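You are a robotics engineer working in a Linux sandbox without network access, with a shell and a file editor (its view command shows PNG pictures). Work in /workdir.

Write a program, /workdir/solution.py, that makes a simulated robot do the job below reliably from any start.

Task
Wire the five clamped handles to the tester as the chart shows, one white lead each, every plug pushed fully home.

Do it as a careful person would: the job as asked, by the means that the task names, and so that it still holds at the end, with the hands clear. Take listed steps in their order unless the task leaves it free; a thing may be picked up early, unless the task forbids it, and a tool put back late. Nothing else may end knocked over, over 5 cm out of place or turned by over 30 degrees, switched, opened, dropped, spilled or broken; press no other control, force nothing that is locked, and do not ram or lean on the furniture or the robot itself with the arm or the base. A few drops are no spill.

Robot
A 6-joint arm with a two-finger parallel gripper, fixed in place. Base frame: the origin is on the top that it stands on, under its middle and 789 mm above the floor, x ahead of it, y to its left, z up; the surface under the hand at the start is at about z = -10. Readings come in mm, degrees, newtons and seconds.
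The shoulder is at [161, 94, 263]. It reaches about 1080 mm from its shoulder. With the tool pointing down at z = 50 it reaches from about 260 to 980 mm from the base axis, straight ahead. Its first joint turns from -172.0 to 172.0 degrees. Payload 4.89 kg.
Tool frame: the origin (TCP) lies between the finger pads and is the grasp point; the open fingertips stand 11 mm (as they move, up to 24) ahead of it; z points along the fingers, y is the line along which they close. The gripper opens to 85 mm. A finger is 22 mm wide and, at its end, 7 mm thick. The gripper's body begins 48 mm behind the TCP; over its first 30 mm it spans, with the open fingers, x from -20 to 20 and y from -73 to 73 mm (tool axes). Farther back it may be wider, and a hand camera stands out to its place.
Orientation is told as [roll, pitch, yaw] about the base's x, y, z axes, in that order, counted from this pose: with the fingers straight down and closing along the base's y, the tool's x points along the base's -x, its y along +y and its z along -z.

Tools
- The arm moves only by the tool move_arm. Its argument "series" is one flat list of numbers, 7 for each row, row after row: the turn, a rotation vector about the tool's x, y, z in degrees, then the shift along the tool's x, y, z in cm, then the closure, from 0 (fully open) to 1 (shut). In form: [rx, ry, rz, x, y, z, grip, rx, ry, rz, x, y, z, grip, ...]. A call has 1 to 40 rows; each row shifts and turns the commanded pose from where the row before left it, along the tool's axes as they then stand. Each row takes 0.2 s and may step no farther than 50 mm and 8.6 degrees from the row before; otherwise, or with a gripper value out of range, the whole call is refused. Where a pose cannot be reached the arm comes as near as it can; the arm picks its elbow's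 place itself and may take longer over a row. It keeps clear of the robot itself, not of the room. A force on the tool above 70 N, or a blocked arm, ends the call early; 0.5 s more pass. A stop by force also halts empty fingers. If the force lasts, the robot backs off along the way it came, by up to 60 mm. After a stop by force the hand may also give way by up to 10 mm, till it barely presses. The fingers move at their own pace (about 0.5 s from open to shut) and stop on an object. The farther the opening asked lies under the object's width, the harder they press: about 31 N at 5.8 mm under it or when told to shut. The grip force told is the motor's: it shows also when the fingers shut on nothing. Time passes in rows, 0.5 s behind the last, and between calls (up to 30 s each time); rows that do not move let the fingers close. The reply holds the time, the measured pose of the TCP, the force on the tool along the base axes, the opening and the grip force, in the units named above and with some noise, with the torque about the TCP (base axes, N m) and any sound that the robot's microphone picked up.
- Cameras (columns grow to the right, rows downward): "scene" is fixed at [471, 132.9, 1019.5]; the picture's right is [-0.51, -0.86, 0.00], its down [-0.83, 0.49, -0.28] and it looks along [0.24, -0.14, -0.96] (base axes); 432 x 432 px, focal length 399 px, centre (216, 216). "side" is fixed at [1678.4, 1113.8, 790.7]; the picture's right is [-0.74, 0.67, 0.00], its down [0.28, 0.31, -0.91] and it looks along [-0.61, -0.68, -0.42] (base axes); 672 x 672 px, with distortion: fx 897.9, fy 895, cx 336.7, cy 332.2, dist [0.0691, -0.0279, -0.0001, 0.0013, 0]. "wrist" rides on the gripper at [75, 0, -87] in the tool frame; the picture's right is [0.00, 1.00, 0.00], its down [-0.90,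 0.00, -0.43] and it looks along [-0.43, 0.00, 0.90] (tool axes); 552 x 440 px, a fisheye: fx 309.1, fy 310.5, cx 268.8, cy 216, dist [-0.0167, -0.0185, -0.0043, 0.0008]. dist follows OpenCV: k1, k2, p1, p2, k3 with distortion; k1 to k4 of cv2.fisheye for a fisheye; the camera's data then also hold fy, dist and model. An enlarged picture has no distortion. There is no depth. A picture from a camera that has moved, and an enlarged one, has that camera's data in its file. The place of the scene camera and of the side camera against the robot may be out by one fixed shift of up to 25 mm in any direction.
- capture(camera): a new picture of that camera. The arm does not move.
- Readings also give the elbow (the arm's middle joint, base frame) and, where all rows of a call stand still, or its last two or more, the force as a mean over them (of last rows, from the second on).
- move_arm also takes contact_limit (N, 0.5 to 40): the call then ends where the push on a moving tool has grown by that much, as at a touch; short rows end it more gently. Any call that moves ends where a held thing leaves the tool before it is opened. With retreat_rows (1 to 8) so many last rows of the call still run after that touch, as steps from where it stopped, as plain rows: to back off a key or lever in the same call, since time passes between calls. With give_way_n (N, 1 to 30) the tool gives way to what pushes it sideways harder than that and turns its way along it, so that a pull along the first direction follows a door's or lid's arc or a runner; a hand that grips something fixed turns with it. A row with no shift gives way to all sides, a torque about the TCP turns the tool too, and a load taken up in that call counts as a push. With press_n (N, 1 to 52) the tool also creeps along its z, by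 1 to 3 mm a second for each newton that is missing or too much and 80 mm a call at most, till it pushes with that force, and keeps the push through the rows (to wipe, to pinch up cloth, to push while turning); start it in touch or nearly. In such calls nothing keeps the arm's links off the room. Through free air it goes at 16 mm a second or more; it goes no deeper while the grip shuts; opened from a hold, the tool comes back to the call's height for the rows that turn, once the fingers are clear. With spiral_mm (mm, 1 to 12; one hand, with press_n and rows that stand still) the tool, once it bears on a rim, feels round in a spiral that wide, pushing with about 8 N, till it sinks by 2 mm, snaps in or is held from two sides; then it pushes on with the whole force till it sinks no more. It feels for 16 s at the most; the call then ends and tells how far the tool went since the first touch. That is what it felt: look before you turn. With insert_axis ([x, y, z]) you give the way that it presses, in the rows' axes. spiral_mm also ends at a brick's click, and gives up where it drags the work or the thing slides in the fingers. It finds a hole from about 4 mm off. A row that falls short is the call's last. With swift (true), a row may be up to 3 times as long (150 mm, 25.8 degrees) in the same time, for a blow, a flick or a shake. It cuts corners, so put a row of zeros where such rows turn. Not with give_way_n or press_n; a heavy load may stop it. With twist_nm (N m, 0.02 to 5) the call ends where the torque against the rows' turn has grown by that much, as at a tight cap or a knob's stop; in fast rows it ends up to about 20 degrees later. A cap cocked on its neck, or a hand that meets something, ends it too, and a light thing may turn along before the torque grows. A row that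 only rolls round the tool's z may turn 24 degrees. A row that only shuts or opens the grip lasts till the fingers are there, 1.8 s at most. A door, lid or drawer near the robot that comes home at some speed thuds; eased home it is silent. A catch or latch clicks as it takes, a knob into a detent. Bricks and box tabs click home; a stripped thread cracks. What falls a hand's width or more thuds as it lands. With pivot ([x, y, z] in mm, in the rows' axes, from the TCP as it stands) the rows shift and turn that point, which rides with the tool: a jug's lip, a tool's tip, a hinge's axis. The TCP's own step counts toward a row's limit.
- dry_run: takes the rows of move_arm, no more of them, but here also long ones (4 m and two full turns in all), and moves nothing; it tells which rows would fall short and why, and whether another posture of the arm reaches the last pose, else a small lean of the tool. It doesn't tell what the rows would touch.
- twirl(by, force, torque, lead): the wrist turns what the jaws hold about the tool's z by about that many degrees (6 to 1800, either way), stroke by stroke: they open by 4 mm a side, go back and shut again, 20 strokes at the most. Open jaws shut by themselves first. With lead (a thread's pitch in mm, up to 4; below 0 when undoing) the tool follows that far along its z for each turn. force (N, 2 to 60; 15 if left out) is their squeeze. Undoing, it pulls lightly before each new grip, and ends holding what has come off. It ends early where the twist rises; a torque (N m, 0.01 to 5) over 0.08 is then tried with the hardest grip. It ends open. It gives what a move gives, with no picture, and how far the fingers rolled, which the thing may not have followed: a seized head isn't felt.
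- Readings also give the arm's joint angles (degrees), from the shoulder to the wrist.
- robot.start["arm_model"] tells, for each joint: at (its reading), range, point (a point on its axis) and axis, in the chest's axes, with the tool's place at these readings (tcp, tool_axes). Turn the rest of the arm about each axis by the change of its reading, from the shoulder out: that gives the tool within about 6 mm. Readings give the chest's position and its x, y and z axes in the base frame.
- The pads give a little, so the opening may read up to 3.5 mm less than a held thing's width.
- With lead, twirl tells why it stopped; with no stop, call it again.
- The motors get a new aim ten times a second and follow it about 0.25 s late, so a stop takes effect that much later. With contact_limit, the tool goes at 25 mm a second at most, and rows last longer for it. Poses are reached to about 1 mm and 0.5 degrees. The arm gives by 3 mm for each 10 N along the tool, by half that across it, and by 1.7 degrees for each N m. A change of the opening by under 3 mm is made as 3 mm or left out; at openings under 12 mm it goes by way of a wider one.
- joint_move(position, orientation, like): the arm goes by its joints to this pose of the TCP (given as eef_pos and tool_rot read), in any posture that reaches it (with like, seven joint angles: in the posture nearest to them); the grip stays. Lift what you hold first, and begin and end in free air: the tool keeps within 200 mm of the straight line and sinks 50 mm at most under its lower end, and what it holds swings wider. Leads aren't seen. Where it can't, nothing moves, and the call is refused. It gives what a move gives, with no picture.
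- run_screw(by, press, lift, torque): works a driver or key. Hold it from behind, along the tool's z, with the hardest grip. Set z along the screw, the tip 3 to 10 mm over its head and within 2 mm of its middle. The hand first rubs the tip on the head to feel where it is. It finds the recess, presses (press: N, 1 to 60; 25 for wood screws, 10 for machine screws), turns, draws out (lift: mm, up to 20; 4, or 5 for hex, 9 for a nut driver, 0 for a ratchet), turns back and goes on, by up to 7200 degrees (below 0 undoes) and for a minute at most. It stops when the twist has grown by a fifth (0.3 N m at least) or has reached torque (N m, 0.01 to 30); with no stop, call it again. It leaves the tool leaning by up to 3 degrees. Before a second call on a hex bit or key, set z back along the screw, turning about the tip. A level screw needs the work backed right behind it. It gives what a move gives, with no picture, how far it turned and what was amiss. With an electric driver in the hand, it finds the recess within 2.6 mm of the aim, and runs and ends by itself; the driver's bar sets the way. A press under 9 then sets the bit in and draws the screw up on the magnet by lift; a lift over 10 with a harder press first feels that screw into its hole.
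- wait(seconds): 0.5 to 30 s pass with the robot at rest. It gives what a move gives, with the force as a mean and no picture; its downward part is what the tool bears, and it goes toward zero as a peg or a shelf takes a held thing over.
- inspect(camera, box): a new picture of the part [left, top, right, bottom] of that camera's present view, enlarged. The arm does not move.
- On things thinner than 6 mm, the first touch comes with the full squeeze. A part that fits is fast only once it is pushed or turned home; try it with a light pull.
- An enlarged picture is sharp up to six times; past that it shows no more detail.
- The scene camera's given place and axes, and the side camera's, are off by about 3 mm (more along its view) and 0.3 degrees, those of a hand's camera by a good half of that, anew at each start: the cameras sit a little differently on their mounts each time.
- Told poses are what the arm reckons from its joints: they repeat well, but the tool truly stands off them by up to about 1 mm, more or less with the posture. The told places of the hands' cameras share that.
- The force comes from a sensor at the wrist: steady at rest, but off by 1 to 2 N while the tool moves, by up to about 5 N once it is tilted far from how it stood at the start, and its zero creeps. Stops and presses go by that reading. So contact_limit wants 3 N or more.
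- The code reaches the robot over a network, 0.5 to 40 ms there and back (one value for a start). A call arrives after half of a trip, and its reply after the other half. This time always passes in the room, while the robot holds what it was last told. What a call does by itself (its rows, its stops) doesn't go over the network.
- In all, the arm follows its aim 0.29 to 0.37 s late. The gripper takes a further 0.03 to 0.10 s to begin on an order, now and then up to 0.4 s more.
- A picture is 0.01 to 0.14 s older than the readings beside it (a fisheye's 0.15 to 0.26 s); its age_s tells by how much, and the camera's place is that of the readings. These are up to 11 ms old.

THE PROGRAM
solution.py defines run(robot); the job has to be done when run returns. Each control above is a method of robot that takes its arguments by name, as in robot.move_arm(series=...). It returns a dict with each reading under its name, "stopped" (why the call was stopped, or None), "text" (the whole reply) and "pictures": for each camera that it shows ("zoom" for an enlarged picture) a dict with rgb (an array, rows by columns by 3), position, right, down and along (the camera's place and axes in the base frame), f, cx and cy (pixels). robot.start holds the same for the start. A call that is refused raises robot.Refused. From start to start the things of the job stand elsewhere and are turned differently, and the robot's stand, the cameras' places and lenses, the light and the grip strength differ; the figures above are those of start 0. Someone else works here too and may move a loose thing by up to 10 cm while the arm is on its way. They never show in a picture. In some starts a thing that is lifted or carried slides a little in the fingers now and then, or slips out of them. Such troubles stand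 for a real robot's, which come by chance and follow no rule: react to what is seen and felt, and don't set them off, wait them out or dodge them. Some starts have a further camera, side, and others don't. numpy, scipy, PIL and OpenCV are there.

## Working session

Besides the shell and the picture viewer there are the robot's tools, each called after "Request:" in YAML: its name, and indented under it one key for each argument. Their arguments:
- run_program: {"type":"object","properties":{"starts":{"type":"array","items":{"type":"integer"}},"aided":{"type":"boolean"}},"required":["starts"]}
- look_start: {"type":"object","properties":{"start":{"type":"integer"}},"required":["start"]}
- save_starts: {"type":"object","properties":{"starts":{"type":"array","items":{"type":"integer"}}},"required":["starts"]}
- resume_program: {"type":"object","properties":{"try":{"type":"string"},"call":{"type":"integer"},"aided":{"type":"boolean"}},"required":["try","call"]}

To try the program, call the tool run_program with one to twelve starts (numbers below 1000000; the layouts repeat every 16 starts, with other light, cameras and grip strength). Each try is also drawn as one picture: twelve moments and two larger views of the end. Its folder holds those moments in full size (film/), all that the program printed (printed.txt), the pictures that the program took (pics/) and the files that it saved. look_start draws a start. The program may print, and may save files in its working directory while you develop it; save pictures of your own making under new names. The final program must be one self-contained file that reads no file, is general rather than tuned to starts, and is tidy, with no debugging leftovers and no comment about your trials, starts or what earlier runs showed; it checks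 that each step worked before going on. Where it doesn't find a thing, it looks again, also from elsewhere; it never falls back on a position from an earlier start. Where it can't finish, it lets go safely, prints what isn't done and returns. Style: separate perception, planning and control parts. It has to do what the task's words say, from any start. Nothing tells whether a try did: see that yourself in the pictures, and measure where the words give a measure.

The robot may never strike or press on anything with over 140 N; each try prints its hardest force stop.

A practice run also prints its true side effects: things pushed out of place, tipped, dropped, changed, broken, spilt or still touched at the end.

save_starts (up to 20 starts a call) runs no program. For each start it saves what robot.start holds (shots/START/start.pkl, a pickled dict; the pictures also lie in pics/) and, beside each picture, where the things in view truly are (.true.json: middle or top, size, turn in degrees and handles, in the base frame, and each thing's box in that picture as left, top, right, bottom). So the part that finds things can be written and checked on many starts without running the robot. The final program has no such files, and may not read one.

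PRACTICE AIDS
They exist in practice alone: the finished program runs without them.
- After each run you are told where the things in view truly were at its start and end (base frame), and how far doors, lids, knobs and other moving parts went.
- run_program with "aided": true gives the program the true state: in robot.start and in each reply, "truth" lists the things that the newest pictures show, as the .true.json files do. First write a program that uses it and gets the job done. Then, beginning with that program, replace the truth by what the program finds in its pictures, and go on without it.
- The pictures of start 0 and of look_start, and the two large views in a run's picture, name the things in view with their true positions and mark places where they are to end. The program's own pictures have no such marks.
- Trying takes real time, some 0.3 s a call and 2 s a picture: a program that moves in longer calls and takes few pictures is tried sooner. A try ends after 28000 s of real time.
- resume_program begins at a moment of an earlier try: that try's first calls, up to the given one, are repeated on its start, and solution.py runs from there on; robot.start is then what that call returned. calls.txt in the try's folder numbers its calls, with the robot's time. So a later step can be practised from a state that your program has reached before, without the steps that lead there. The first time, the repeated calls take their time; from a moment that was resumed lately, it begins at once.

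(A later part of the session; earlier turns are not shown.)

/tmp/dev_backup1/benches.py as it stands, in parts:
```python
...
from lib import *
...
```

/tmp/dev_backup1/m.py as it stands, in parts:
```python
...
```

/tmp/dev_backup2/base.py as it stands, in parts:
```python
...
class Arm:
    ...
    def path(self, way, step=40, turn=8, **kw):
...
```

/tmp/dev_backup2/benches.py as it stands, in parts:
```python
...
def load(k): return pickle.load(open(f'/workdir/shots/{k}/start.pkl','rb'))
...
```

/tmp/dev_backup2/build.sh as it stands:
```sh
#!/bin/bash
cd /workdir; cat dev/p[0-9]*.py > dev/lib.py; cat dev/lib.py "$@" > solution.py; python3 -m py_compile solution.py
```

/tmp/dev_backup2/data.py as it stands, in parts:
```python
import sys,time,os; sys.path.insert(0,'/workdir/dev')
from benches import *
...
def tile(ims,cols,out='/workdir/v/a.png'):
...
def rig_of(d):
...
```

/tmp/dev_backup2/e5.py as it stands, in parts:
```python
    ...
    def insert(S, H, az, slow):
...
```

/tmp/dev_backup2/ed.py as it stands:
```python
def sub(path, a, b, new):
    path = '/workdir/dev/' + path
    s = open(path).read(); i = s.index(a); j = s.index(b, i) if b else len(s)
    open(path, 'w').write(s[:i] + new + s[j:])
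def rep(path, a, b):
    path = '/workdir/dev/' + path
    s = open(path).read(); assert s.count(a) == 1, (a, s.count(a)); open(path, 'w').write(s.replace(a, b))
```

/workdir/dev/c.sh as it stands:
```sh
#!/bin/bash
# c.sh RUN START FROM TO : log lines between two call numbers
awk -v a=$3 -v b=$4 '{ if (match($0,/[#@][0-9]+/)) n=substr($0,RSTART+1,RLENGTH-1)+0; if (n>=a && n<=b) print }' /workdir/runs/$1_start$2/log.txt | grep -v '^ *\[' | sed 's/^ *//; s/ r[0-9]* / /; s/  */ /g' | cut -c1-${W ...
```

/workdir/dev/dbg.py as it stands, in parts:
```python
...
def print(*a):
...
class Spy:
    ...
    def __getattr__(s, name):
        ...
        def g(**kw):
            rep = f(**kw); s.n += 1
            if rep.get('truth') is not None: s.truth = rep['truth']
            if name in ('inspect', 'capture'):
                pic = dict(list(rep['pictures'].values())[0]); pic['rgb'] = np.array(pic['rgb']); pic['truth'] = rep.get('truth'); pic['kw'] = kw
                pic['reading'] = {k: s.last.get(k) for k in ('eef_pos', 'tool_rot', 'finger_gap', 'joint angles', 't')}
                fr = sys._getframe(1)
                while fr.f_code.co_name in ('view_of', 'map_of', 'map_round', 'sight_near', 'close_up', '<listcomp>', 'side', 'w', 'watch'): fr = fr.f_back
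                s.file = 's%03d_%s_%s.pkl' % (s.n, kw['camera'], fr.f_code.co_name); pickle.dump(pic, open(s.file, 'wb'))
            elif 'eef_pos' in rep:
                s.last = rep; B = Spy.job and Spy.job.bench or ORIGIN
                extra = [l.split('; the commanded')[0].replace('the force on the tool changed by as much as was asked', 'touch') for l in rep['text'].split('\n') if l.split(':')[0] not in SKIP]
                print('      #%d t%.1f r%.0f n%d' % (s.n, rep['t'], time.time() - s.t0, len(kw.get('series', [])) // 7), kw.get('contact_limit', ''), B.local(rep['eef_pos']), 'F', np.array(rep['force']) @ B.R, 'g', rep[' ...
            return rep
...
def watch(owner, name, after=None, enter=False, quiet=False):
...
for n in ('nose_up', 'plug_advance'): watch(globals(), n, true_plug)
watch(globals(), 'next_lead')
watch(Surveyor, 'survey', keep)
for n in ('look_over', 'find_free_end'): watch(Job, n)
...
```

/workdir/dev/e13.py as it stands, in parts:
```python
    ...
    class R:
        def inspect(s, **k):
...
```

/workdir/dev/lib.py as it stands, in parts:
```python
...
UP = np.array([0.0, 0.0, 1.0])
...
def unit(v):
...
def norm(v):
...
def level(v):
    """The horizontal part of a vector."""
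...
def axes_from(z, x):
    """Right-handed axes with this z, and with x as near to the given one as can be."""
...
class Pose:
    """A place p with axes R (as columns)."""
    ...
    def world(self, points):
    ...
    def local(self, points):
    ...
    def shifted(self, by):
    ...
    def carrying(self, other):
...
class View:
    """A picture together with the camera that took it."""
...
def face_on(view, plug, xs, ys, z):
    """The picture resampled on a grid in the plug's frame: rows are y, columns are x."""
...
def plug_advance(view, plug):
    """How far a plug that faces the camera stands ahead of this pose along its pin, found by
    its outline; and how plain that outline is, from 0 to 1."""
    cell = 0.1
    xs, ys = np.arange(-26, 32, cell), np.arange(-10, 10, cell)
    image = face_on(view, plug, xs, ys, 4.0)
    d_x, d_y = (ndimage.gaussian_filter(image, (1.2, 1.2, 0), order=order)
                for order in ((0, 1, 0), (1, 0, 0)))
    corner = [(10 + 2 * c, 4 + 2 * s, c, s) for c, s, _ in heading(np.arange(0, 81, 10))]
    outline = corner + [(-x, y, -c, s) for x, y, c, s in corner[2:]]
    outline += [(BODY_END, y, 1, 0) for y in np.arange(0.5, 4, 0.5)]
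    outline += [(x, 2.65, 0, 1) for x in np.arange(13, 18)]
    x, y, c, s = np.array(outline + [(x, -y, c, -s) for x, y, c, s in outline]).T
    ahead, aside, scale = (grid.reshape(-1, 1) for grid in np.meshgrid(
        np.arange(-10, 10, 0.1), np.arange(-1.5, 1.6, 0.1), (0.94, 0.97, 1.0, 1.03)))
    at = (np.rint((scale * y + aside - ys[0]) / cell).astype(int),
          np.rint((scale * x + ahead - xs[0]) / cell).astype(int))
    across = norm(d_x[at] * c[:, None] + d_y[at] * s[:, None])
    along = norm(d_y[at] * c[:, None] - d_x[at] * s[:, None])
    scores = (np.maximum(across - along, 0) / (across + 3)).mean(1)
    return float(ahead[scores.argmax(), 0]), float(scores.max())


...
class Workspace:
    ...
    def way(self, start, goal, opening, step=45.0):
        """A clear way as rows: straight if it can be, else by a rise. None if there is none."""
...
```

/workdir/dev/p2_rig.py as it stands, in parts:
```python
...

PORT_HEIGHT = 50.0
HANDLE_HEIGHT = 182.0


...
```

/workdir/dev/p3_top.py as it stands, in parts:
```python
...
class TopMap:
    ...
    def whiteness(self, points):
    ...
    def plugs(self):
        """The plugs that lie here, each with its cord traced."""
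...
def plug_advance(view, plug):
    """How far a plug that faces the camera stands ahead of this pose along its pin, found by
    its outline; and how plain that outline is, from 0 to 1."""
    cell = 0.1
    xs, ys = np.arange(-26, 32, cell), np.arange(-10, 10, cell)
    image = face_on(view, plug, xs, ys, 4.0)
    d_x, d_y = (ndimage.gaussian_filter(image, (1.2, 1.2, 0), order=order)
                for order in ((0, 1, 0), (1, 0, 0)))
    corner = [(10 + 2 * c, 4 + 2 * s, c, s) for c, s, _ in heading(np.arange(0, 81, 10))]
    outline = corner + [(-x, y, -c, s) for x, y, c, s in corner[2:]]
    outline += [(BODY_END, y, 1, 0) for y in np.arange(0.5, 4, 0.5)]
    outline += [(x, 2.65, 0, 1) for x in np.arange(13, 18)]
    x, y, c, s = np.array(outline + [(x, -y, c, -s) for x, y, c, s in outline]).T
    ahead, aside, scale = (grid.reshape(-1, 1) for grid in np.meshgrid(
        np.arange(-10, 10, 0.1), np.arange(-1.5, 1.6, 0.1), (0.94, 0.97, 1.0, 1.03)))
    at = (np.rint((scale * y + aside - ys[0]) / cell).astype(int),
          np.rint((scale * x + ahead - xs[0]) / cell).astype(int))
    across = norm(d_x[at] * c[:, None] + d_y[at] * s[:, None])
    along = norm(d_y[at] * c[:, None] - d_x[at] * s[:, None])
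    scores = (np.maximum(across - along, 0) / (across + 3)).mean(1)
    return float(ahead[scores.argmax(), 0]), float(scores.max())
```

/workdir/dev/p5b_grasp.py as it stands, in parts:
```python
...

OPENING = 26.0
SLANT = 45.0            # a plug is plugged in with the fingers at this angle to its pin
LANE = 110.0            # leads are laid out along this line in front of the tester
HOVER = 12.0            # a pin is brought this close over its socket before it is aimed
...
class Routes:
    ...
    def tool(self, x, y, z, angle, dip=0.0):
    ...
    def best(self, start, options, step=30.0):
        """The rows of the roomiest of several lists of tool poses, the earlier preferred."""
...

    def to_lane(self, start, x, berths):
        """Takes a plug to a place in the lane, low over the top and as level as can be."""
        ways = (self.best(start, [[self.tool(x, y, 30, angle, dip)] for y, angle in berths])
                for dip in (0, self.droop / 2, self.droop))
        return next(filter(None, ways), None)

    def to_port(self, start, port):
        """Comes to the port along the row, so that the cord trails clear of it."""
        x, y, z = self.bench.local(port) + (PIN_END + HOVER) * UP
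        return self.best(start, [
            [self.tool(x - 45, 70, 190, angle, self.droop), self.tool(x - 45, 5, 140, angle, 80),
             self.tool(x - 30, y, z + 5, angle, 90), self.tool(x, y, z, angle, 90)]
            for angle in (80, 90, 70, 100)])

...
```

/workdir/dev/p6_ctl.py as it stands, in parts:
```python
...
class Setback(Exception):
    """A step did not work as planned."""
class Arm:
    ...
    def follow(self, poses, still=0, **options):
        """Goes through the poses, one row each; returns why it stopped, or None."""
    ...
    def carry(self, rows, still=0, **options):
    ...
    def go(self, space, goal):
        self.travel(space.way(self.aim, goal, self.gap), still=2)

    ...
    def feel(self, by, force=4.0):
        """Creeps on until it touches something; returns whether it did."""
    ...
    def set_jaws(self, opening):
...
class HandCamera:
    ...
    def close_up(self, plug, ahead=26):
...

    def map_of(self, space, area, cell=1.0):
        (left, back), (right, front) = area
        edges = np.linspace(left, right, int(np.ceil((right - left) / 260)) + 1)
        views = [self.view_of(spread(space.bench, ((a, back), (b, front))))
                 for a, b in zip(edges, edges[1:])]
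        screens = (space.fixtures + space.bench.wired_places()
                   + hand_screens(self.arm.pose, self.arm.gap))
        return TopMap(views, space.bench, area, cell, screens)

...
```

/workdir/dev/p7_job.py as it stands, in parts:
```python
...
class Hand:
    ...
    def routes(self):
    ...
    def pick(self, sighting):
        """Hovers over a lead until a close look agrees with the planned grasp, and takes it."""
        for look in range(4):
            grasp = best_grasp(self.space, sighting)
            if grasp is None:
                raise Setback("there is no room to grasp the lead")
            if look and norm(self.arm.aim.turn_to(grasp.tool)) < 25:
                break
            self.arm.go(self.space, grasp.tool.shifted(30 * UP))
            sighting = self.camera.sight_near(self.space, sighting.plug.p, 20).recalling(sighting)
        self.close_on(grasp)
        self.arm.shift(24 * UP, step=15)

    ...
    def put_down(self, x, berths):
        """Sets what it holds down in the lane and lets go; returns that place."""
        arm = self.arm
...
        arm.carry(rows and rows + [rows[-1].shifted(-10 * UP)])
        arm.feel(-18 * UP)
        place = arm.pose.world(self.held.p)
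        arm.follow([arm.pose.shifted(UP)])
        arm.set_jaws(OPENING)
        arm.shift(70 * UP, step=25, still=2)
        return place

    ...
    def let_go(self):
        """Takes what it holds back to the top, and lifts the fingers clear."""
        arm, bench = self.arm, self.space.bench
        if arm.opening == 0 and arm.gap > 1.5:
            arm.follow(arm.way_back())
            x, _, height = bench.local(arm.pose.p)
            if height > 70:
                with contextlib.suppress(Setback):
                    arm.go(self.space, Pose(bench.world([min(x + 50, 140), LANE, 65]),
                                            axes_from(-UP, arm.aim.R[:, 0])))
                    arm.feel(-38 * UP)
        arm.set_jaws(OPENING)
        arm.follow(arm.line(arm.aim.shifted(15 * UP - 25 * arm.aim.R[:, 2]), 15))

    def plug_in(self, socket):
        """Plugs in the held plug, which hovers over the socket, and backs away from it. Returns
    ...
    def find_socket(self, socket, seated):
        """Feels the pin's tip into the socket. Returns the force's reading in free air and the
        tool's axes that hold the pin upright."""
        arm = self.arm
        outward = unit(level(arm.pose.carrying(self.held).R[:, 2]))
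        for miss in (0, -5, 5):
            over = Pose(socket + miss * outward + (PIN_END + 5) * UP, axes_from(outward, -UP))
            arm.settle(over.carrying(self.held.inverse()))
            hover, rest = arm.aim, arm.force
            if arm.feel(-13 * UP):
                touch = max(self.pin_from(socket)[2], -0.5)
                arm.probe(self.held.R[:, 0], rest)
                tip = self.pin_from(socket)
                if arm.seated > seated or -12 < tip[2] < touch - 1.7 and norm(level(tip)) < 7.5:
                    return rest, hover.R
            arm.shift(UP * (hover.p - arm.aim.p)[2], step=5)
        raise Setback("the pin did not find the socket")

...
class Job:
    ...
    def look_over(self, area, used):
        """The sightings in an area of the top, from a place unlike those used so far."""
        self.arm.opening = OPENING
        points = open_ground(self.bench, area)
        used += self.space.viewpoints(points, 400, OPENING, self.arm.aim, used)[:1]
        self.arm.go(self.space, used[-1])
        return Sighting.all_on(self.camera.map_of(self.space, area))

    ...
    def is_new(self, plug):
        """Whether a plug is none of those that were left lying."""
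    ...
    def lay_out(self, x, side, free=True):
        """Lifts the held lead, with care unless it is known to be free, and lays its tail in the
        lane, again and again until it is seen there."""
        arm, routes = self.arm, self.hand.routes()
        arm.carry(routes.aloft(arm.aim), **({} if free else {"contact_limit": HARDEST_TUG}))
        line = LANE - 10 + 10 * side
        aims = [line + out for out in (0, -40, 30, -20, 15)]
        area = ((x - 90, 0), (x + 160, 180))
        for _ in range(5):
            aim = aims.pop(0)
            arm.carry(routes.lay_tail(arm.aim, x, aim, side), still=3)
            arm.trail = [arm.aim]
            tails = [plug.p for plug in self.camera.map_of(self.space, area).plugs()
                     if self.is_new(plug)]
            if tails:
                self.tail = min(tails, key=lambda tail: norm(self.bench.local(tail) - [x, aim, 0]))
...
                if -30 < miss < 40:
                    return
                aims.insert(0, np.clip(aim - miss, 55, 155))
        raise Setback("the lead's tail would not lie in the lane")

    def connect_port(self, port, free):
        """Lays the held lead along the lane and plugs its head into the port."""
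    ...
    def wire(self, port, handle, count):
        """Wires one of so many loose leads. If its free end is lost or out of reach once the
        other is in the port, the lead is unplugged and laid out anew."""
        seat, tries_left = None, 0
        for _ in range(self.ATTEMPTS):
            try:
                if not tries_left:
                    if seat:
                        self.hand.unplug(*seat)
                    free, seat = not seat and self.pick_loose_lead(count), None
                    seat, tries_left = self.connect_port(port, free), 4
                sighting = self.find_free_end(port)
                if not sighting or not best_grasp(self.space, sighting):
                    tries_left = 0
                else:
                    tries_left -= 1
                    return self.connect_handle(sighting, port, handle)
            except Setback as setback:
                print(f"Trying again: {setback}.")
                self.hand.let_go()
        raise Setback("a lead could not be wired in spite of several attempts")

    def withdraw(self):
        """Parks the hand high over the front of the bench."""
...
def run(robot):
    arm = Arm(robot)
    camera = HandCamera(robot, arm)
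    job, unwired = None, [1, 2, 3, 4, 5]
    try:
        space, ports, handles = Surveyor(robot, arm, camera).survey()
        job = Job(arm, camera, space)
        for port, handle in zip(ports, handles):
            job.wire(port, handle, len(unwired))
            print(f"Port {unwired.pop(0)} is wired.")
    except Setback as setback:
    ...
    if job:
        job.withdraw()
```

```bash
cd /workdir && python3 - <<'EOF'
import pickle,glob
for f in sorted(glob.glob('runs/02[456]_start44/s00*.pkl')):
    p=pickle.load(open(f,'rb')); print(f,[(t['centre'],t.get('tilt')) for t in p['truth'] if t['name']=='white plug' and t['centre'][2]>30])
EOF
python3 dev/m.py v/a.png 3 450 runs/02[456]_start44/s00*.pkl; dev/c.sh 023 44 66 78; cat runs/026_start44/calls.txt | tail -12
```

```text
runs/024_start44/s001_x.pkl [([544.0, -548.0, 53.0], 0), ([431.0, -582.0, 184.0], 0), ([499.0, -508.0, 54.0], 3)]
runs/024_start44/s002_x.pkl [([544.0, -548.0, 53.0], 0), ([431.0, -582.0, 184.0], 0), ([500.0, -508.0, 55.0], 3)]
runs/024_start44/s003_x.pkl [([544.0, -548.0, 53.0], 0), ([431.0, -582.0, 184.0], 0), ([500.0, -508.0, 55.0], 3)]
runs/025_start44/s001_x.pkl [([543.0, -548.0, 53.0], 1)]
runs/025_start44/s002_x.pkl [([543.0, -548.0, 53.0], 1)]
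runs/025_start44/s003_x.pkl [([543.0, -548.0, 53.0], 1)]
runs/026_start44/s001_x.pkl [([544.0, -548.0, 53.0], 0), ([432.0, -581.0, 186.0], 6)]
runs/026_start44/s002_x.pkl [([544.0, -548.0, 53.0], 0), ([431.0, -582.0, 186.0], 3)]
runs/026_start44/s003_x.pkl [([544.0, -548.0, 53.0], 0), ([431.0, -582.0, 186.0], 3)]
<plug_advance @66 (-0.00 0.47) TRUE [0.3 0.9 0.6] tilt 0 
#67 t139.6 n3 [ 60.8 -115.3 224.7] F [-0. -0.1 1.8] g 12.1 J6 -139.1
#68 t141.8 n9 4.0 [ 60.6 -115. 216.1] F [0.4 0.3 1.5] g 12.1 J6 -139.1 stopped in row 8: touch
#69 t144.5 n2 [ 60.7 -115. 209.4] F [0.6 0.4 2.9] g 12.1 J6 -139.6 the tool went since the first touch: [-0.2, 0.0, -6.3] heard: snap stopped in row 2: it sank and bears 
><find_socket @69 ([-0.1 -0.1 1.8] [[-0.5 -0.7 0.5]
#70 t145.8 n3 [ 60.8 -114.5 209.6] F [-2.7 -1. 12. ] g 12.1 J6 -139.0
#71 t147.1 n3 [ 60.8 -115.5 209.2] F [-2.9 -1.1 16.4] g 12.1 J6 -140.5
#72 t148.5 n4 [ 60.7 -113.6 209.7] F [-1.7 -4.2 20. ] g 12.1 J6 -137.8
#73 t149.8 n3 [ 60.6 -114.5 209.5] F [-1.9 -0.6 23.1] g 12.1 J6 -139.1
#74 t151.1 n3 [ 60.5 -114.6 209.5] F [-0.1 0. 1.3] g 12.1 J6 -139.2
<push_home @74 seated 2 tip [ 9.9 -0.2 -0.7] 
#75 t152.2 n1 [ 60.5 -114.6 209.4] F [-0.3 -0.3 1. ] g 25.9 J6 -139.2
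#76 t153.7 n4 [ 60.2 -179.8 241.4] F [-0.4 -0.1 2.1] g 25.9 J6 -142.8
><plug_in @76 (Pose([ 422. -591.2 199.9] 135.9) Pose([ 2.7 0. 20. ] 45.9)) 
><connect_handle @78 None 
><wire @78 None 
Port 1 is wired.
>wire @78
>pick_loose_lead @78
70 147.9 s move_arm
71 149.2 s move_arm
72 150.7 s move_arm
73 152.0 s move_arm
74 153.3 s move_arm
75 153.3 s capture
76 153.3 s inspect
77 154.4 s move_arm
78 155.5 s move_arm
79 155.5 s inspect
80 157.4 s move_arm
81 157.4 s inspect
```

View /workdir/v/a.png

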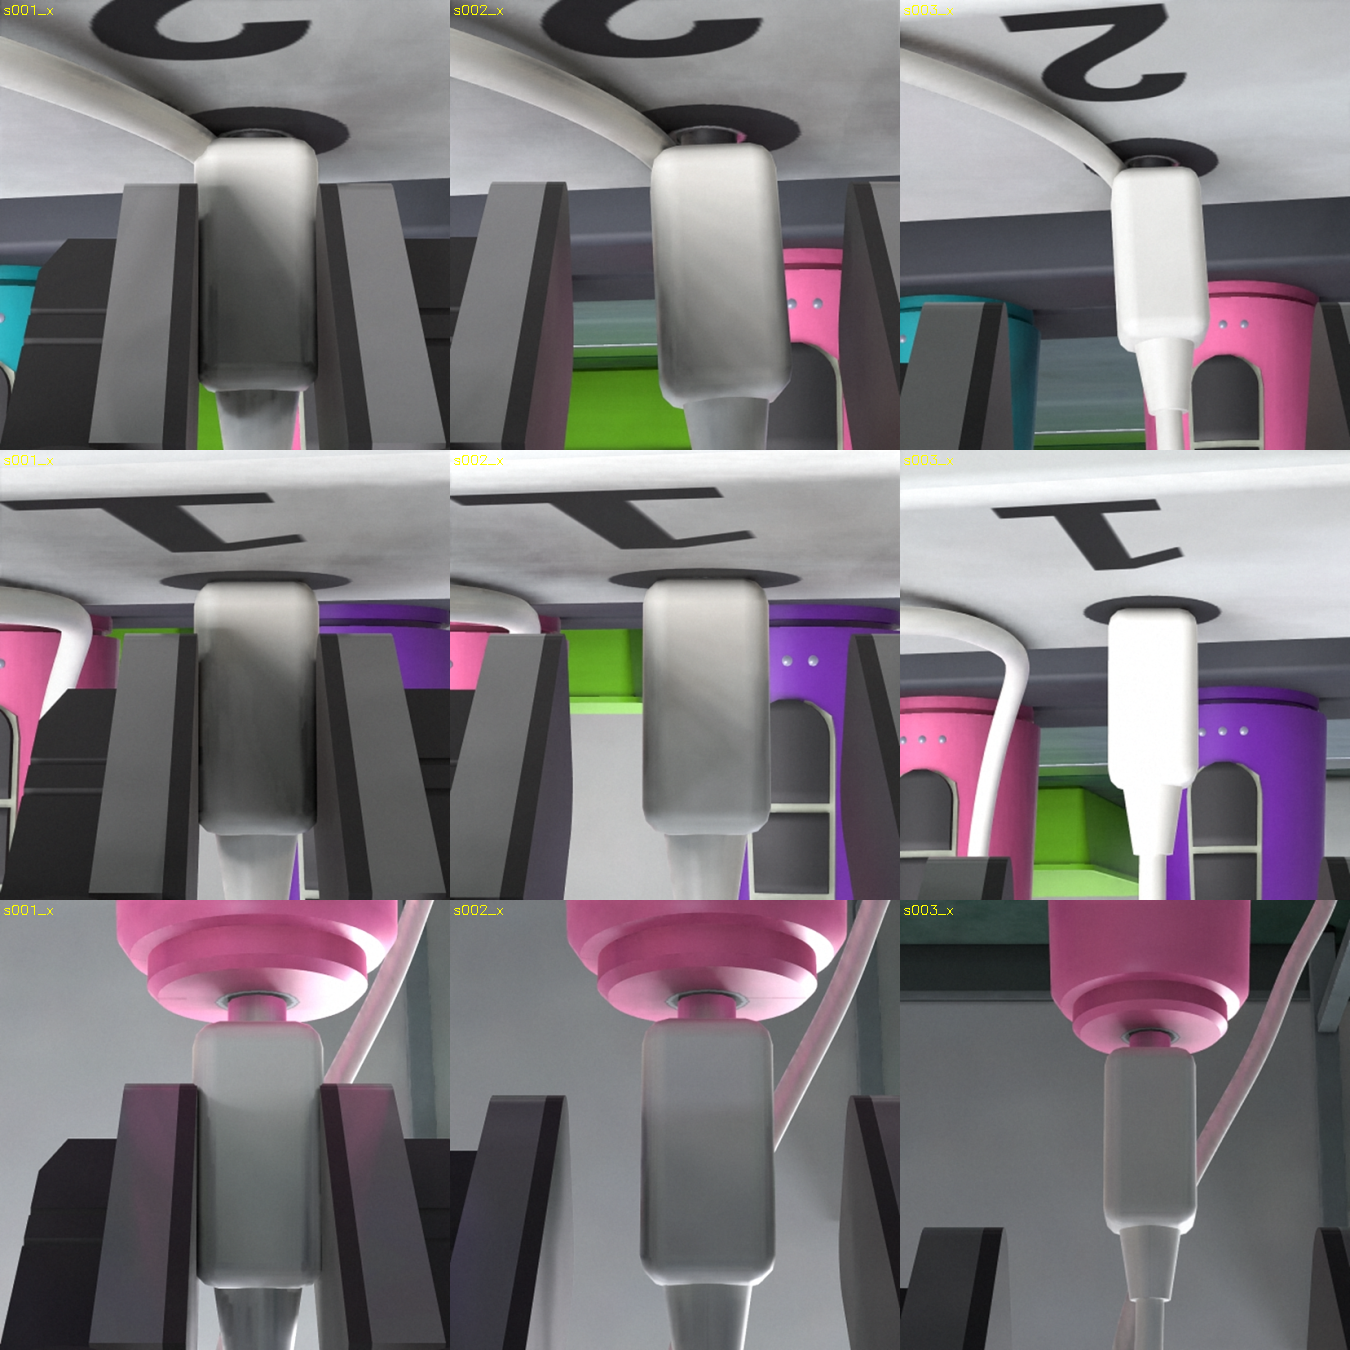

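```bash
cd /workdir; cat > /tmp/a1.py <<'EOF'
import sys; sys.path.insert(0,'/workdir/dev')
from data import *
import inspect, lib
src=inspect.getsource(lib.plug_advance).replace("(0.94, 0.97, 1.0, 1.03)","np.arange(0.91,1.09,0.01)").replace("np.arange(-10, 10, 0.1), np.arange(-1.5, 1.6, 0.1)","np.arange(-10, 10, 0.2), np.arange(-1.5, 1.6, 0.1)").replace("float(scores.max())","float(scores.max()), float(scale[scores.argmax(),0]), float(aside[scores.argmax(),0])")
exec(src)
rows=[]
for f in sorted(glob.glob('/workdir/runs/02[23]_start*/*plug_in*.arg'))[int(sys.argv[1])::2]:
    d=os.path.dirname(f); B,_,_,c=rig_of(d); pic=pickle.load(open(f[:-4],'rb')); p,R,res=pickle.load(open(f,'rb')); plug=Pose(p,R)
    T=[t for t in pic['truth'] or [] if t['name']=='white plug']
    if not T: continue
    t=min(T,key=lambda t:norm(p-t['centre'])); rows.append([int(d[-2:]),int(os.path.basename(f)[1:4]),B.local(p)[2]>150,*plug_advance(View(pic,c),plug),*plug.local(t['centre']),t['tilt']])
np.save('/tmp/a1_%s.npy'%sys.argv[1],np.array(rows,float))
EOF
time (python3 /tmp/a1.py 0 & python3 /tmp/a1.py 1; wait); python3 - <<'EOF'
import numpy as np
np.set_printoptions(precision=2,suppress=True,linewidth=200)
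A=np.vstack([np.load('/tmp/a1_0.npy'),np.load('/tmp/a1_1.npy')]); print(len(A))
for s in np.unique(A[:,5]): m=A[:,5]==s; print(round(s,2),m.sum(),A[m,9].mean().round(1),A[m,9].std().round(1),A[m,4].mean().round(2))
print(A[np.abs(A[:,9])>2.2]); print(np.percentile(A[:,4],[2,10,25,50,75]))
EOF
```

```text
124
0.91 9 -0.6 0.9 0.64
0.92 11 0.2 0.8 0.62
0.93 12 -0.2 0.6 0.61
0.94 10 0.2 0.5 0.62
0.95 12 0.1 0.5 0.63
0.96 4 0.2 0.5 0.66
0.97 14 0.1 0.8 0.57
0.98 11 0.0 0.6 0.61
0.99 8 1.4 2.6 0.6
1.0 14 1.2 1.8 0.61
1.01 12 0.5 0.5 0.59
1.03 4 1.9 0.7 0.46
1.04 1 1.0 0.0 0.54
1.07 2 2.3 1.0 0.42
[[ 32.   302.     0.    -0.2    0.38   1.07   0.6    1.31  -0.05   3.24   2.  ]
 [ 36.   249.     1.     6.4    0.61   0.99  -0.1    4.09  -0.04   8.29   2.  ]
 [ 42.   245.     1.    -0.6    0.42   1.03  -0.3    0.5   -0.47   2.83   2.  ]
 [ 45.   517.     0.     0.2    0.61   0.91   0.1    0.32   0.26  -2.61   1.  ]
 [ 32.   151.     1.    -0.4    0.56   1.     0.2   -0.01   0.92   2.57   4.  ]
 [ 40.    82.     1.    -0.     0.59   1.     0.1   -0.18   0.03   6.89   5.  ]]
[0.41 0.5  0.56 0.62 0.66]
real	0m25.421s
user	0m43.764s
sys	0m5.996s
```

```bash
cd /workdir && python3 - <<'EOF'
import numpy as np
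np.set_printoptions(precision=2,suppress=True,linewidth=200)
A=np.vstack([np.load('/tmp/a1_0.npy'),np.load('/tmp/a1_1.npy')]); A=A[np.lexsort((A[:,1],A[:,0]))]
for s in np.unique(A[:,0]): m=A[:,0]==s; print(int(s),A[m,5], (A[m,3]-A[m,7]).round(1))
EOF
cat > /tmp/a2.py <<'EOF'
import sys; sys.path.insert(0,'/workdir/dev')
from data import *
ims=[]
for f in sorted(glob.glob('/workdir/runs/023_start4[0-2]*/*plug_in*.arg'))[:24:2]+glob.glob('/workdir/runs/023_start40/s082*.arg')+glob.glob('/workdir/runs/022_start36/s249*.arg')+sorted(glob.glob('/workdir/runs/023_start4[3-7]*/*plug_in*.arg'))[1:28:4]:
    d=os.path.dirname(f); B,_,_,c=rig_of(d); pic=pickle.load(open(f[:-4],'rb')); p,R,res=pickle.load(open(f,'rb')); plug=Pose(p,R); plug=plug.shifted(res[0]*R[:,0])
    im=face_on(View(pic,c),plug,np.arange(-16,24,0.1),np.arange(-10,10,0.1),4)[:,:,::-1].astype(np.uint8).copy()
    for x in (-12,12):
        for y in (-6,6): cv2.drawMarker(im,(int((x+16)*10),int((y+10)*10)),(0,0,255),0,14)
    ims.append(np.rot90(im).copy())
tile(ims,7)
EOF
python3 /tmp/a2.py
```

```text
32 [1.01 1.01 1.01 1.   0.97 0.97 1.07 1.01 1.03 1.01] [-2.  -1.2 -1.2 -0.4 -0.4  0.6 -1.5 -1.7 -1.3 -0.7]
34 [0.96 1.03 0.93 1.03 0.91 1.   0.97 0.95 0.95 1.07 0.97] [-0.5 -2.5  0.6 -2.3  1.  -0.7 -2.2 -0.4 -0.8 -2.  -1.8]
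35 [0.92 0.98 0.92 0.92 1.   0.93 0.91 0.98 0.91 0.99] [-0.2 -1.4 -0.  -0.6 -0.9 -0.   0.6 -0.5  0.5 -1.3]
36 [0.92 0.98 0.97 0.94 0.95 0.99 0.98 0.99 0.98 0.94 0.97] [ 1.  -0.1 -0.3  0.   0.3  2.3 -0.7 -0.4  0.2  0.1 -0.1]
40 [0.92 1.   0.97 0.91 0.93 0.92 0.91 0.91 0.95 0.94 0.95] [ 0.5  0.2 -0.7  1.2  0.6  1.2  0.   1.  -0.2 -0.1  0.1]
41 [0.95 0.93 0.92 0.97 0.96 0.98 0.92 0.95 0.93 0.93] [ 0.7 -0.4  0.2 -0.7  0.1 -0.3 -0.  -0.5  0.9  0.2]
42 [0.94 1.   0.95 0.99 0.93 1.03 0.93 1.   0.95 1.01] [-0.1 -1.1 -0.4  0.   0.2 -1.1 -0.1 -0.6 -0.6 -1.5]
43 [1.   0.92 0.99 1.01 0.95 1.   0.96 1.   1.   0.97] [-1.9 -0.1 -1.5 -0.7 -1.1 -1.6 -0.6 -0.6 -1.7 -0.7]
44 [1.01 1.   0.96 1.01 0.95 0.99 0.94 0.94 1.   1.  ] [-0.9 -0.3  0.2 -1.3 -0.5 -0.9 -0.4  0.4 -1.7 -0.7]
45 [1.01 0.93 0.91 0.99 0.93 0.97 0.91 0.98 0.92 0.91 0.98] [-0.7  0.9  0.9  0.   0.6 -0.   0.9 -0.3 -0.5 -0.1 -0.7]
46 [0.97 0.99 0.98 0.93 0.94 0.98 0.94 0.92 0.94 0.97] [ 1.   0.2  1.   0.   1.5  0.4  1.3  1.1  1.3 -0.3]
47 [1.01 0.97 0.94 1.01 0.98 1.04 0.95 1.   0.93 0.97] [-1.5 -0.9 -0.9 -1.4 -1.1 -1.8 -0.5 -2.1 -0.3 -0.4]
```

View /workdir/v/a.png

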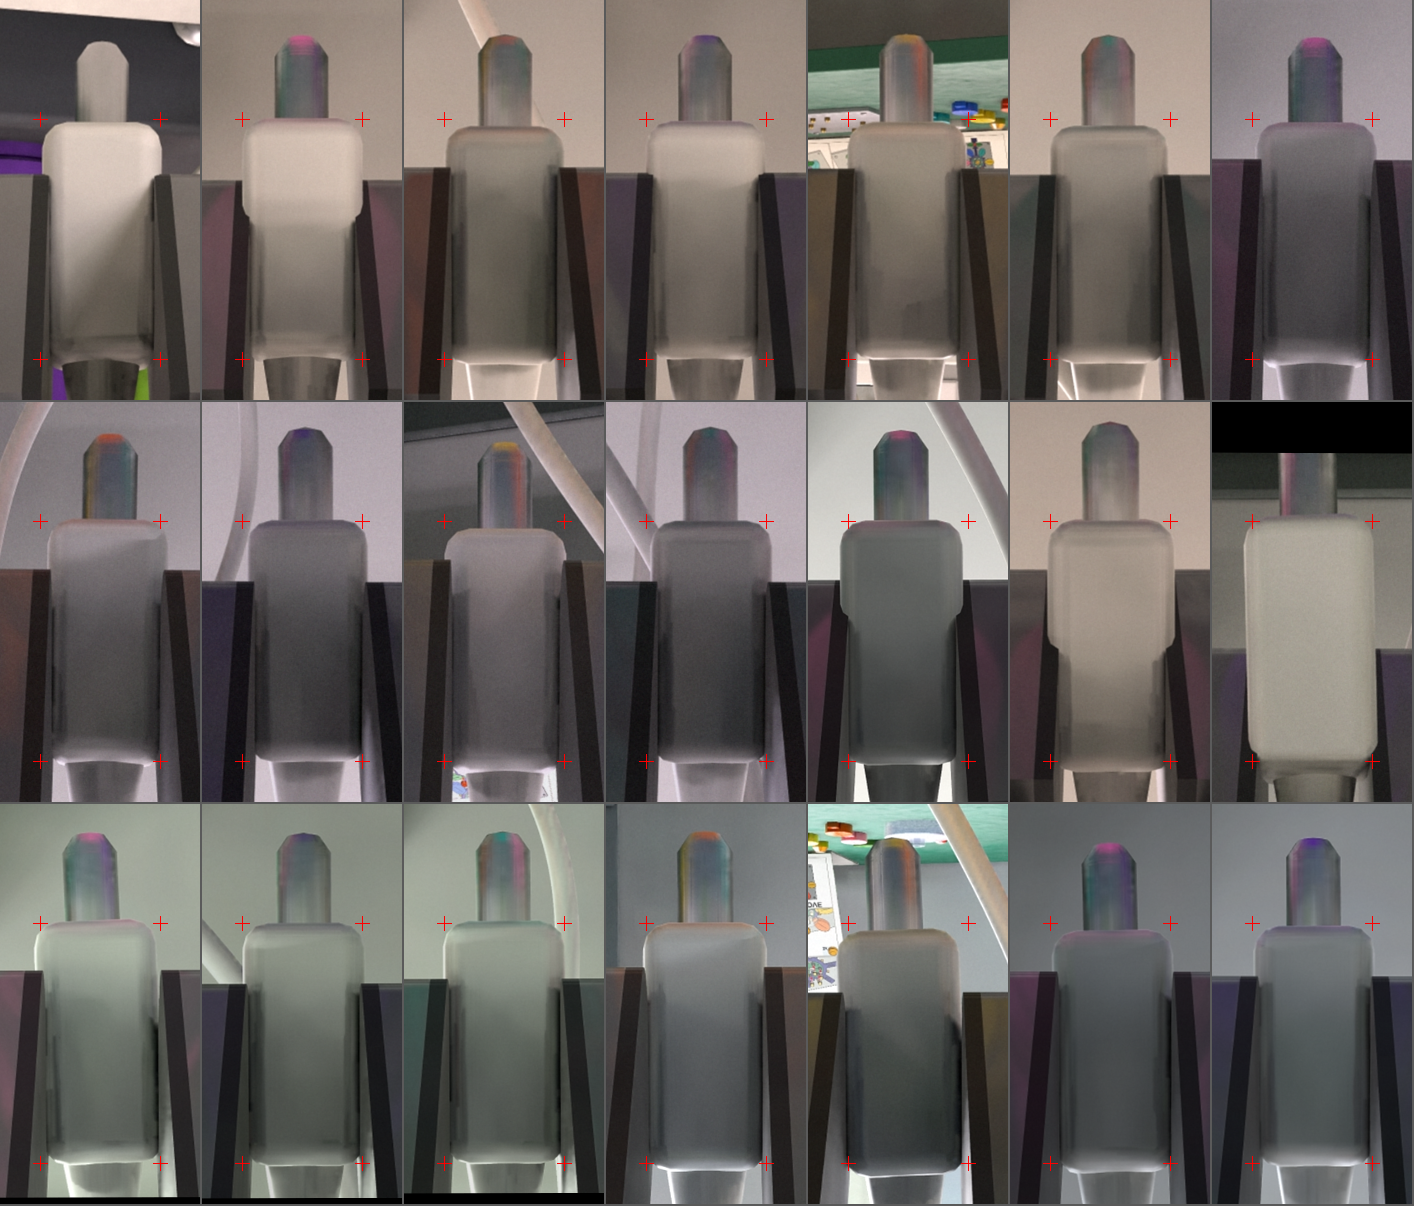

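```bash
cd /workdir && python3 - <<'EOF'
import glob,re
for f in sorted(glob.glob('runs/02[23]_*/log.txt')):
    g=None;last=None
    for l in open(f):
        m=re.search(r' g ([\d.]+) J6',l)
        if m: g=float(m.group(1))
        if 'close_on' in l and 'SLANT' in l: last=(g,l.strip()[10:95])
        if 'plug_advance' in l and last and (last[0]>12.9 or abs(float(re.search(r'\(([-\d.]+)',l).group(1)))>2.5): print(f[5:16],last,g,l.strip()[13:])
EOF
```

```text
022_start32 (16.5, '@295  SLANT(14,122 h-61 z[ 0.3 -0.6 -0.8] w12 o26 c0 cost0.1) Pose([-1.4 -0.  25.1] 4') 16.5  @302 (-0.50 0.32) TRUE [ 1.3 -0.   3.2] tilt 2
022_start34 (16.8, '@97  SLANT(-54,120 h-162 z[-0.7 -0.2 -0.7] w12 o26 c0 cost0.0) Pose([-2.   0.  24.9] ') 16.4  @100 (-1.20 0.42) TRUE [ 1.3 -0.3  2.1] tilt 0
022_start34 (16.8, '@205  SLANT(-110,121 h179 z[-0.7  0.  -0.7] w12 o26 c0 cost0.1) Pose([-1.8 -0.  24.9]') 16.8  @208 (-1.20 0.39) TRUE [1.1 0.  2. ] tilt 1
022_start34 (12.0, '@245  SLANT(181,46 h-122 z[-0.3 -0.5 -0.8] w12 o26 c0 cost1.1) Pose([ 0.7 -0.  25.3] ') 12.0  @253 (-3.00 0.40) TRUE [-3.6 -0.1 -0.5] tilt 180
022_start34 (12.0, '@448  SLANT(71,107 h-60 z[ 0.1 -0.2 -1. ] w12 o26 c0 cost0.1) Pose([ 5.2  0.  17.1] 4') 12.0  @455 (2.60 0.69) TRUE [3.3 0.  1.5] tilt 2
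022_start34 (12.0, '@579  SLANT(-182,83 h-179 z[-0.2 -0.1 -1. ] w12 o26 c0 cost4.2) Pose([ 3.9 -0.  19.3]') 12.0  @582 (3.70 0.64) TRUE [4.4 0.  1.4] tilt 3
022_start34 (16.8, '@643  SLANT(-54,116 h-54 z[ 0.4 -0.5 -0.8] w12 o26 c0 cost0.1) Pose([-0.3  0.  23.6] ') 16.8  @650 (0.40 0.44) TRUE [ 1.8 -0.1  1.3] tilt 2
022_start36 (12.1, '@245  SLANT(-77,100 h74 z[ 0.   0.2 -1. ] w12 o26 c0 cost0.0) Pose([ 6.3 -0.  16.3] 4') 12.1  @249 (6.30 0.59) TRUE [ 4.1 -0.   8.3] tilt 2
023_start40 (16.9, '@79  SLANT(-44,110 h142 z[-0.1  0.1 -1. ] w12 o26 c0 cost1.4) Pose([ 5.2  0.  17.6] 5') 11.9  @82 (-0.00 0.59) TRUE [-0.2  0.   6.9] tilt 5
023_start42 (16.3, '@242  SLANT(-198,94 h-169 z[-0.7 -0.2 -0.7] w12 o26 c0 cost1.8) Pose([-4.  -0.  27.2]') 16.3  @245 (-0.60 0.42) TRUE [ 0.5 -0.5  2.8] tilt 2
023_start43 (16.5, '@139  SLANT(-102,112 h118 z[-0.3  0.4 -0.9] w12 o26 c0 cost3.4) Pose([ 0.  -0.  26.2]') 16.5  @142 (0.40 0.48) TRUE [ 1.1 -0.2  1. ] tilt 2
```

```bash
cd /workdir/dev && cat > ed1.py <<'EOF'
from ed import *
sub('p3_top.py','    return float(ahead[scores.argmax(), 0]), float(scores.max())',None,'''    return float(ahead[scores.argmax(), 0]), float(scores.max())


def gap_over_port(view, port, plug):
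    """How far a plug's body stands off the dark ring round its port, told by how much dark shows
    under it; 0 if that is out of sight."""
    towards = unit(level(view.pose.p - port))
    upright = Pose(level(plug.p - port) + port, axes_from(towards, -UP))
    cell, ys = 0.1, np.arange(-4, 4.1, 0.5)
    image = face_on(view, upright, np.arange(-8, 9, cell), ys, 4.0).mean(-1)
    darkest, usual = np.percentile(image, [1, 50])
    dark = ndimage.binary_closing(image < min(0.65 * darkest + 0.35 * usual, 0.7 * usual),
                                  np.ones((1, 7)))
    depth, _, distance = upright.local(view.pose.p)
    widths = np.array([cell * np.sum(ndimage.label(row)[0] == 1) for row in dark])
    gaps = widths + (np.sqrt(PORT_RING ** 2 - ys ** 2) - 4.4) * depth / distance
    return max(float(np.percentile(gaps, 75)), 0.0)


''')
rep('p2_rig.py','PORT_HEIGHT = 50.0\n','PORT_HEIGHT = 50.0\nPORT_RING = 10.0        # the radius of the dark ring round a port\n')
rep('p6_ctl.py','''    def map_of(self''','''    def shows_home(self, port, plug):
        return gap_over_port(self.close_up(plug), port, plug) < 1.0

    def map_of(self''')
rep('p7_job.py','''                    seat, tries_left = self.connect_port(port, free), 4
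''','''                    seat = self.connect_port(port, free)
                    if not self.camera.shows_home(port, seat[0].carrying(seat[1])):
                        raise Setback("something lies under the plug")
                    tries_left = 4
''')
sub('p5b_grasp.py','    def to_lane','    def to_port','''    def to_lane(self, start, x, berths):
        """Takes a plug over a place in the lane where there is room to set it down, as level as
        can be."""
        for dip, ahead in itertools.product((0, self.droop / 2, self.droop), (0, 25, 50, -25)):
            rows = self.best(start, [[self.tool(x + ahead, y, z, angle, dip) for z in (30, 20, 7)]
                                     for y, angle in berths])
            if rows:
                return rows[:-1]
        return None

''')
rep('p7_job.py','''        rows = self.routes().to_lane(arm.aim, x, berths)
        arm.carry(rows and rows + [rows[-1].shifted(-10 * UP)])
''','''        arm.carry(self.routes().to_lane(arm.aim, x, berths))
''')
rep('p7_job.py','''        arm.follow([arm.pose.shifted(UP)])
        arm.set_jaws(OPENING)
''','''        arm.follow([arm.pose.shifted(UP)])
        arm.set_jaws(WIDE_OPENING)
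''')
rep('p7_job.py','''                    arm.feel(-38 * UP)
        arm.set_jaws(OPENING)
''','''                    arm.feel(-38 * UP)
            arm.set_jaws(WIDE_OPENING)
        else:
            arm.set_jaws(OPENING)
''')
rep('p7_job.py','''        for look in range(4):
            grasp''','''        self.arm.opening = OPENING
        for look in range(4):
            grasp''')
rep('p5b_grasp.py','OPENING = 26.0\n','OPENING = 26.0\nWIDE_OPENING = 44.0     # a plug that turns as it is let go cannot wedge in this\n')
rep('p7_job.py','''        for _ in range(5):
            aim = aims.pop(0)
''','''        for _ in range(7):
''')
sub('p7_job.py','        aims = [line + out','        area = ((x - 90','')
rep('p7_job.py','        line = LANE - 10 + 10 * side\n','        aim = line = LANE - 10 + 10 * side\n')
sub('p7_job.py','            tails = [plug.p for plug in self.camera','        raise Setback("the lead\'s tail','''            top = self.camera.map_of(self.space, area)
            tails = [plug.p for plug in top.plugs() if self.is_new(plug)]
            if tails:
                self.tail = min(tails, key=lambda tail: norm(self.bench.local(tail) - [x, aim, 0]))
                miss = self.bench.local(self.tail)[1] - line
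                if -30 < miss < 40:
                    return
            else:
                brink = self.bench.world(np.linspace((x - 80, 158, 6), (x + 150, 158, 6), 200))
                miss = 30 if top.whiteness(brink).max() > 0.7 else -20
            aim = np.clip(aim - miss, 55, 155)
''')
rep('p7_job.py','''                if arm.seated > seated or -12 < tip[2] < touch - 1.7 and norm(level(tip)) < 7.5:
''','''                sunk = -12 < tip[2] < touch - 1.7 and norm(level(tip)) < 7.5 + abs(miss) / 2
                if sunk or arm.seated > seated:
''')
rep('p7_job.py','''    if job:
        job.withdraw()''','''    if job:
        job.withdraw()
    if not unwired and arm.seated < 10:
        print("Not done: a plug was heard to come out again.")''')
rep('dbg.py',"watch(globals(), 'next_lead')","""watch(globals(), 'next_lead')
watch(globals(), 'gap_over_port', lambda a, r: pickle.dump((a[1], a[2].p, a[2].R, r), open(Spy.me.file + '.gap', 'wb')))""")
rep('dbg.py',"'sight_near', 'close_up',","'sight_near', 'close_up', 'shows_home',")
EOF
python3 ed1.py; rm ed1.py; cd .. ; dev/build.sh dev/dbg.py; cat > /tmp/g1.py <<'EOF'
import sys; sys.path.insert(0,'/workdir/dev')
from data import *
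B,ports,handles,c=rig_of('/workdir/runs/023_start44')
for r,k in (('024',1),('025',0)):
    for f in sorted(glob.glob(f'/workdir/runs/{r}_start44/s00*.pkl')):
        p=pickle.load(open(f,'rb')); print(f[-22:],gap_over_port(View(p,c),ports[k],Pose(*p['plug'])))
EOF
python3 /tmp/g1.py; python3 /tmp/t13.py 16 19 21 | cut -c1-300; python3 /tmp/u1.py | head -5
```

```text
024_start44/s001_x.pkl 1.5192627974754607
024_start44/s002_x.pkl 2.4263455520417407
024_start44/s003_x.pkl 2.3106310373131413
025_start44/s001_x.pkl 0.4809197439531344
025_start44/s002_x.pkl 0.5115647298737267
025_start44/s003_x.pkl 0.5178532521296202
16 40/80(500)/-55 40/80(500)/-55 40/80(500)/-55 | 40/80(40)/-55 40/80(39)/-55 40/80(33)/-55 | 40/80(40)/-55 40/80(37)/-55 40/80(31)/-55 | 40/80(40)/-55 40/80(41)/-55 40/80(43)/-55 | 40/80(40)/-55 40/80(39)/-55 40/80(33)/-55 
19 40/80(500)/-55 40/80(500)/-55 40/80(500)/-55 | 40/80(41)/-55 40/80(40)/-55 40/80(33)/-55 | 40/80(41)/-55 40/80(38)/-55 40/80(31)/-55 | 40/80(41)/-55 40/80(42)/-55 40/80(43)/-55 | 40/80(41)/-55 40/80(40)/-55 40/80(33)/-55 
21 40/80(500)/-55 40/80(500)/-55 40/80(500)/-55 | 40/80(41)/-55 40/80(40)/-55 40/80(33)/-55 | 40/80(41)/-55 40/80(38)/-55 40/80(31)/-55 | 40/80(41)/-55 40/80(42)/-55 40/80(43)/-55 | 40/80(41)/-55 40/80(40)/-55 40/80(33)/-55 
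[-659.   44.    6.]
-290 [-3. -2. -4. -3. -2. -4. -3. -2. -4.] [[-20.  17. 154. 170.  90. -53.]] True
-270 [7. 8. 6. 7. 8. 6. 7. 8. 6.] [[-19.  18. 151. 168.  90. -52.]] True
-250 [16. 17. 15. 16. 17. 15. 16. 17. 15.] [[-18.  19. 148. 167.  90. -52.]] True
-230 [26. 26. 25. 26. 26. 25. 26. 26. 25.] [[-18.  20. 144. 165.  90. -51.]] True
```

```bash
cd /workdir/dev && cat > ed1.py <<'EOF'
from ed import *
rep('p6_ctl.py','port, plug) < 1.0','port, plug) < 1.3')
rep('p6_ctl.py','space.way(self.aim, goal, self.gap)','space.way(self.aim, goal, self.opening or self.gap)')
EOF
python3 ed1.py; rm ed1.py; cd .. ; dev/build.sh dev/dbg.py
```

```text
(no output)
```

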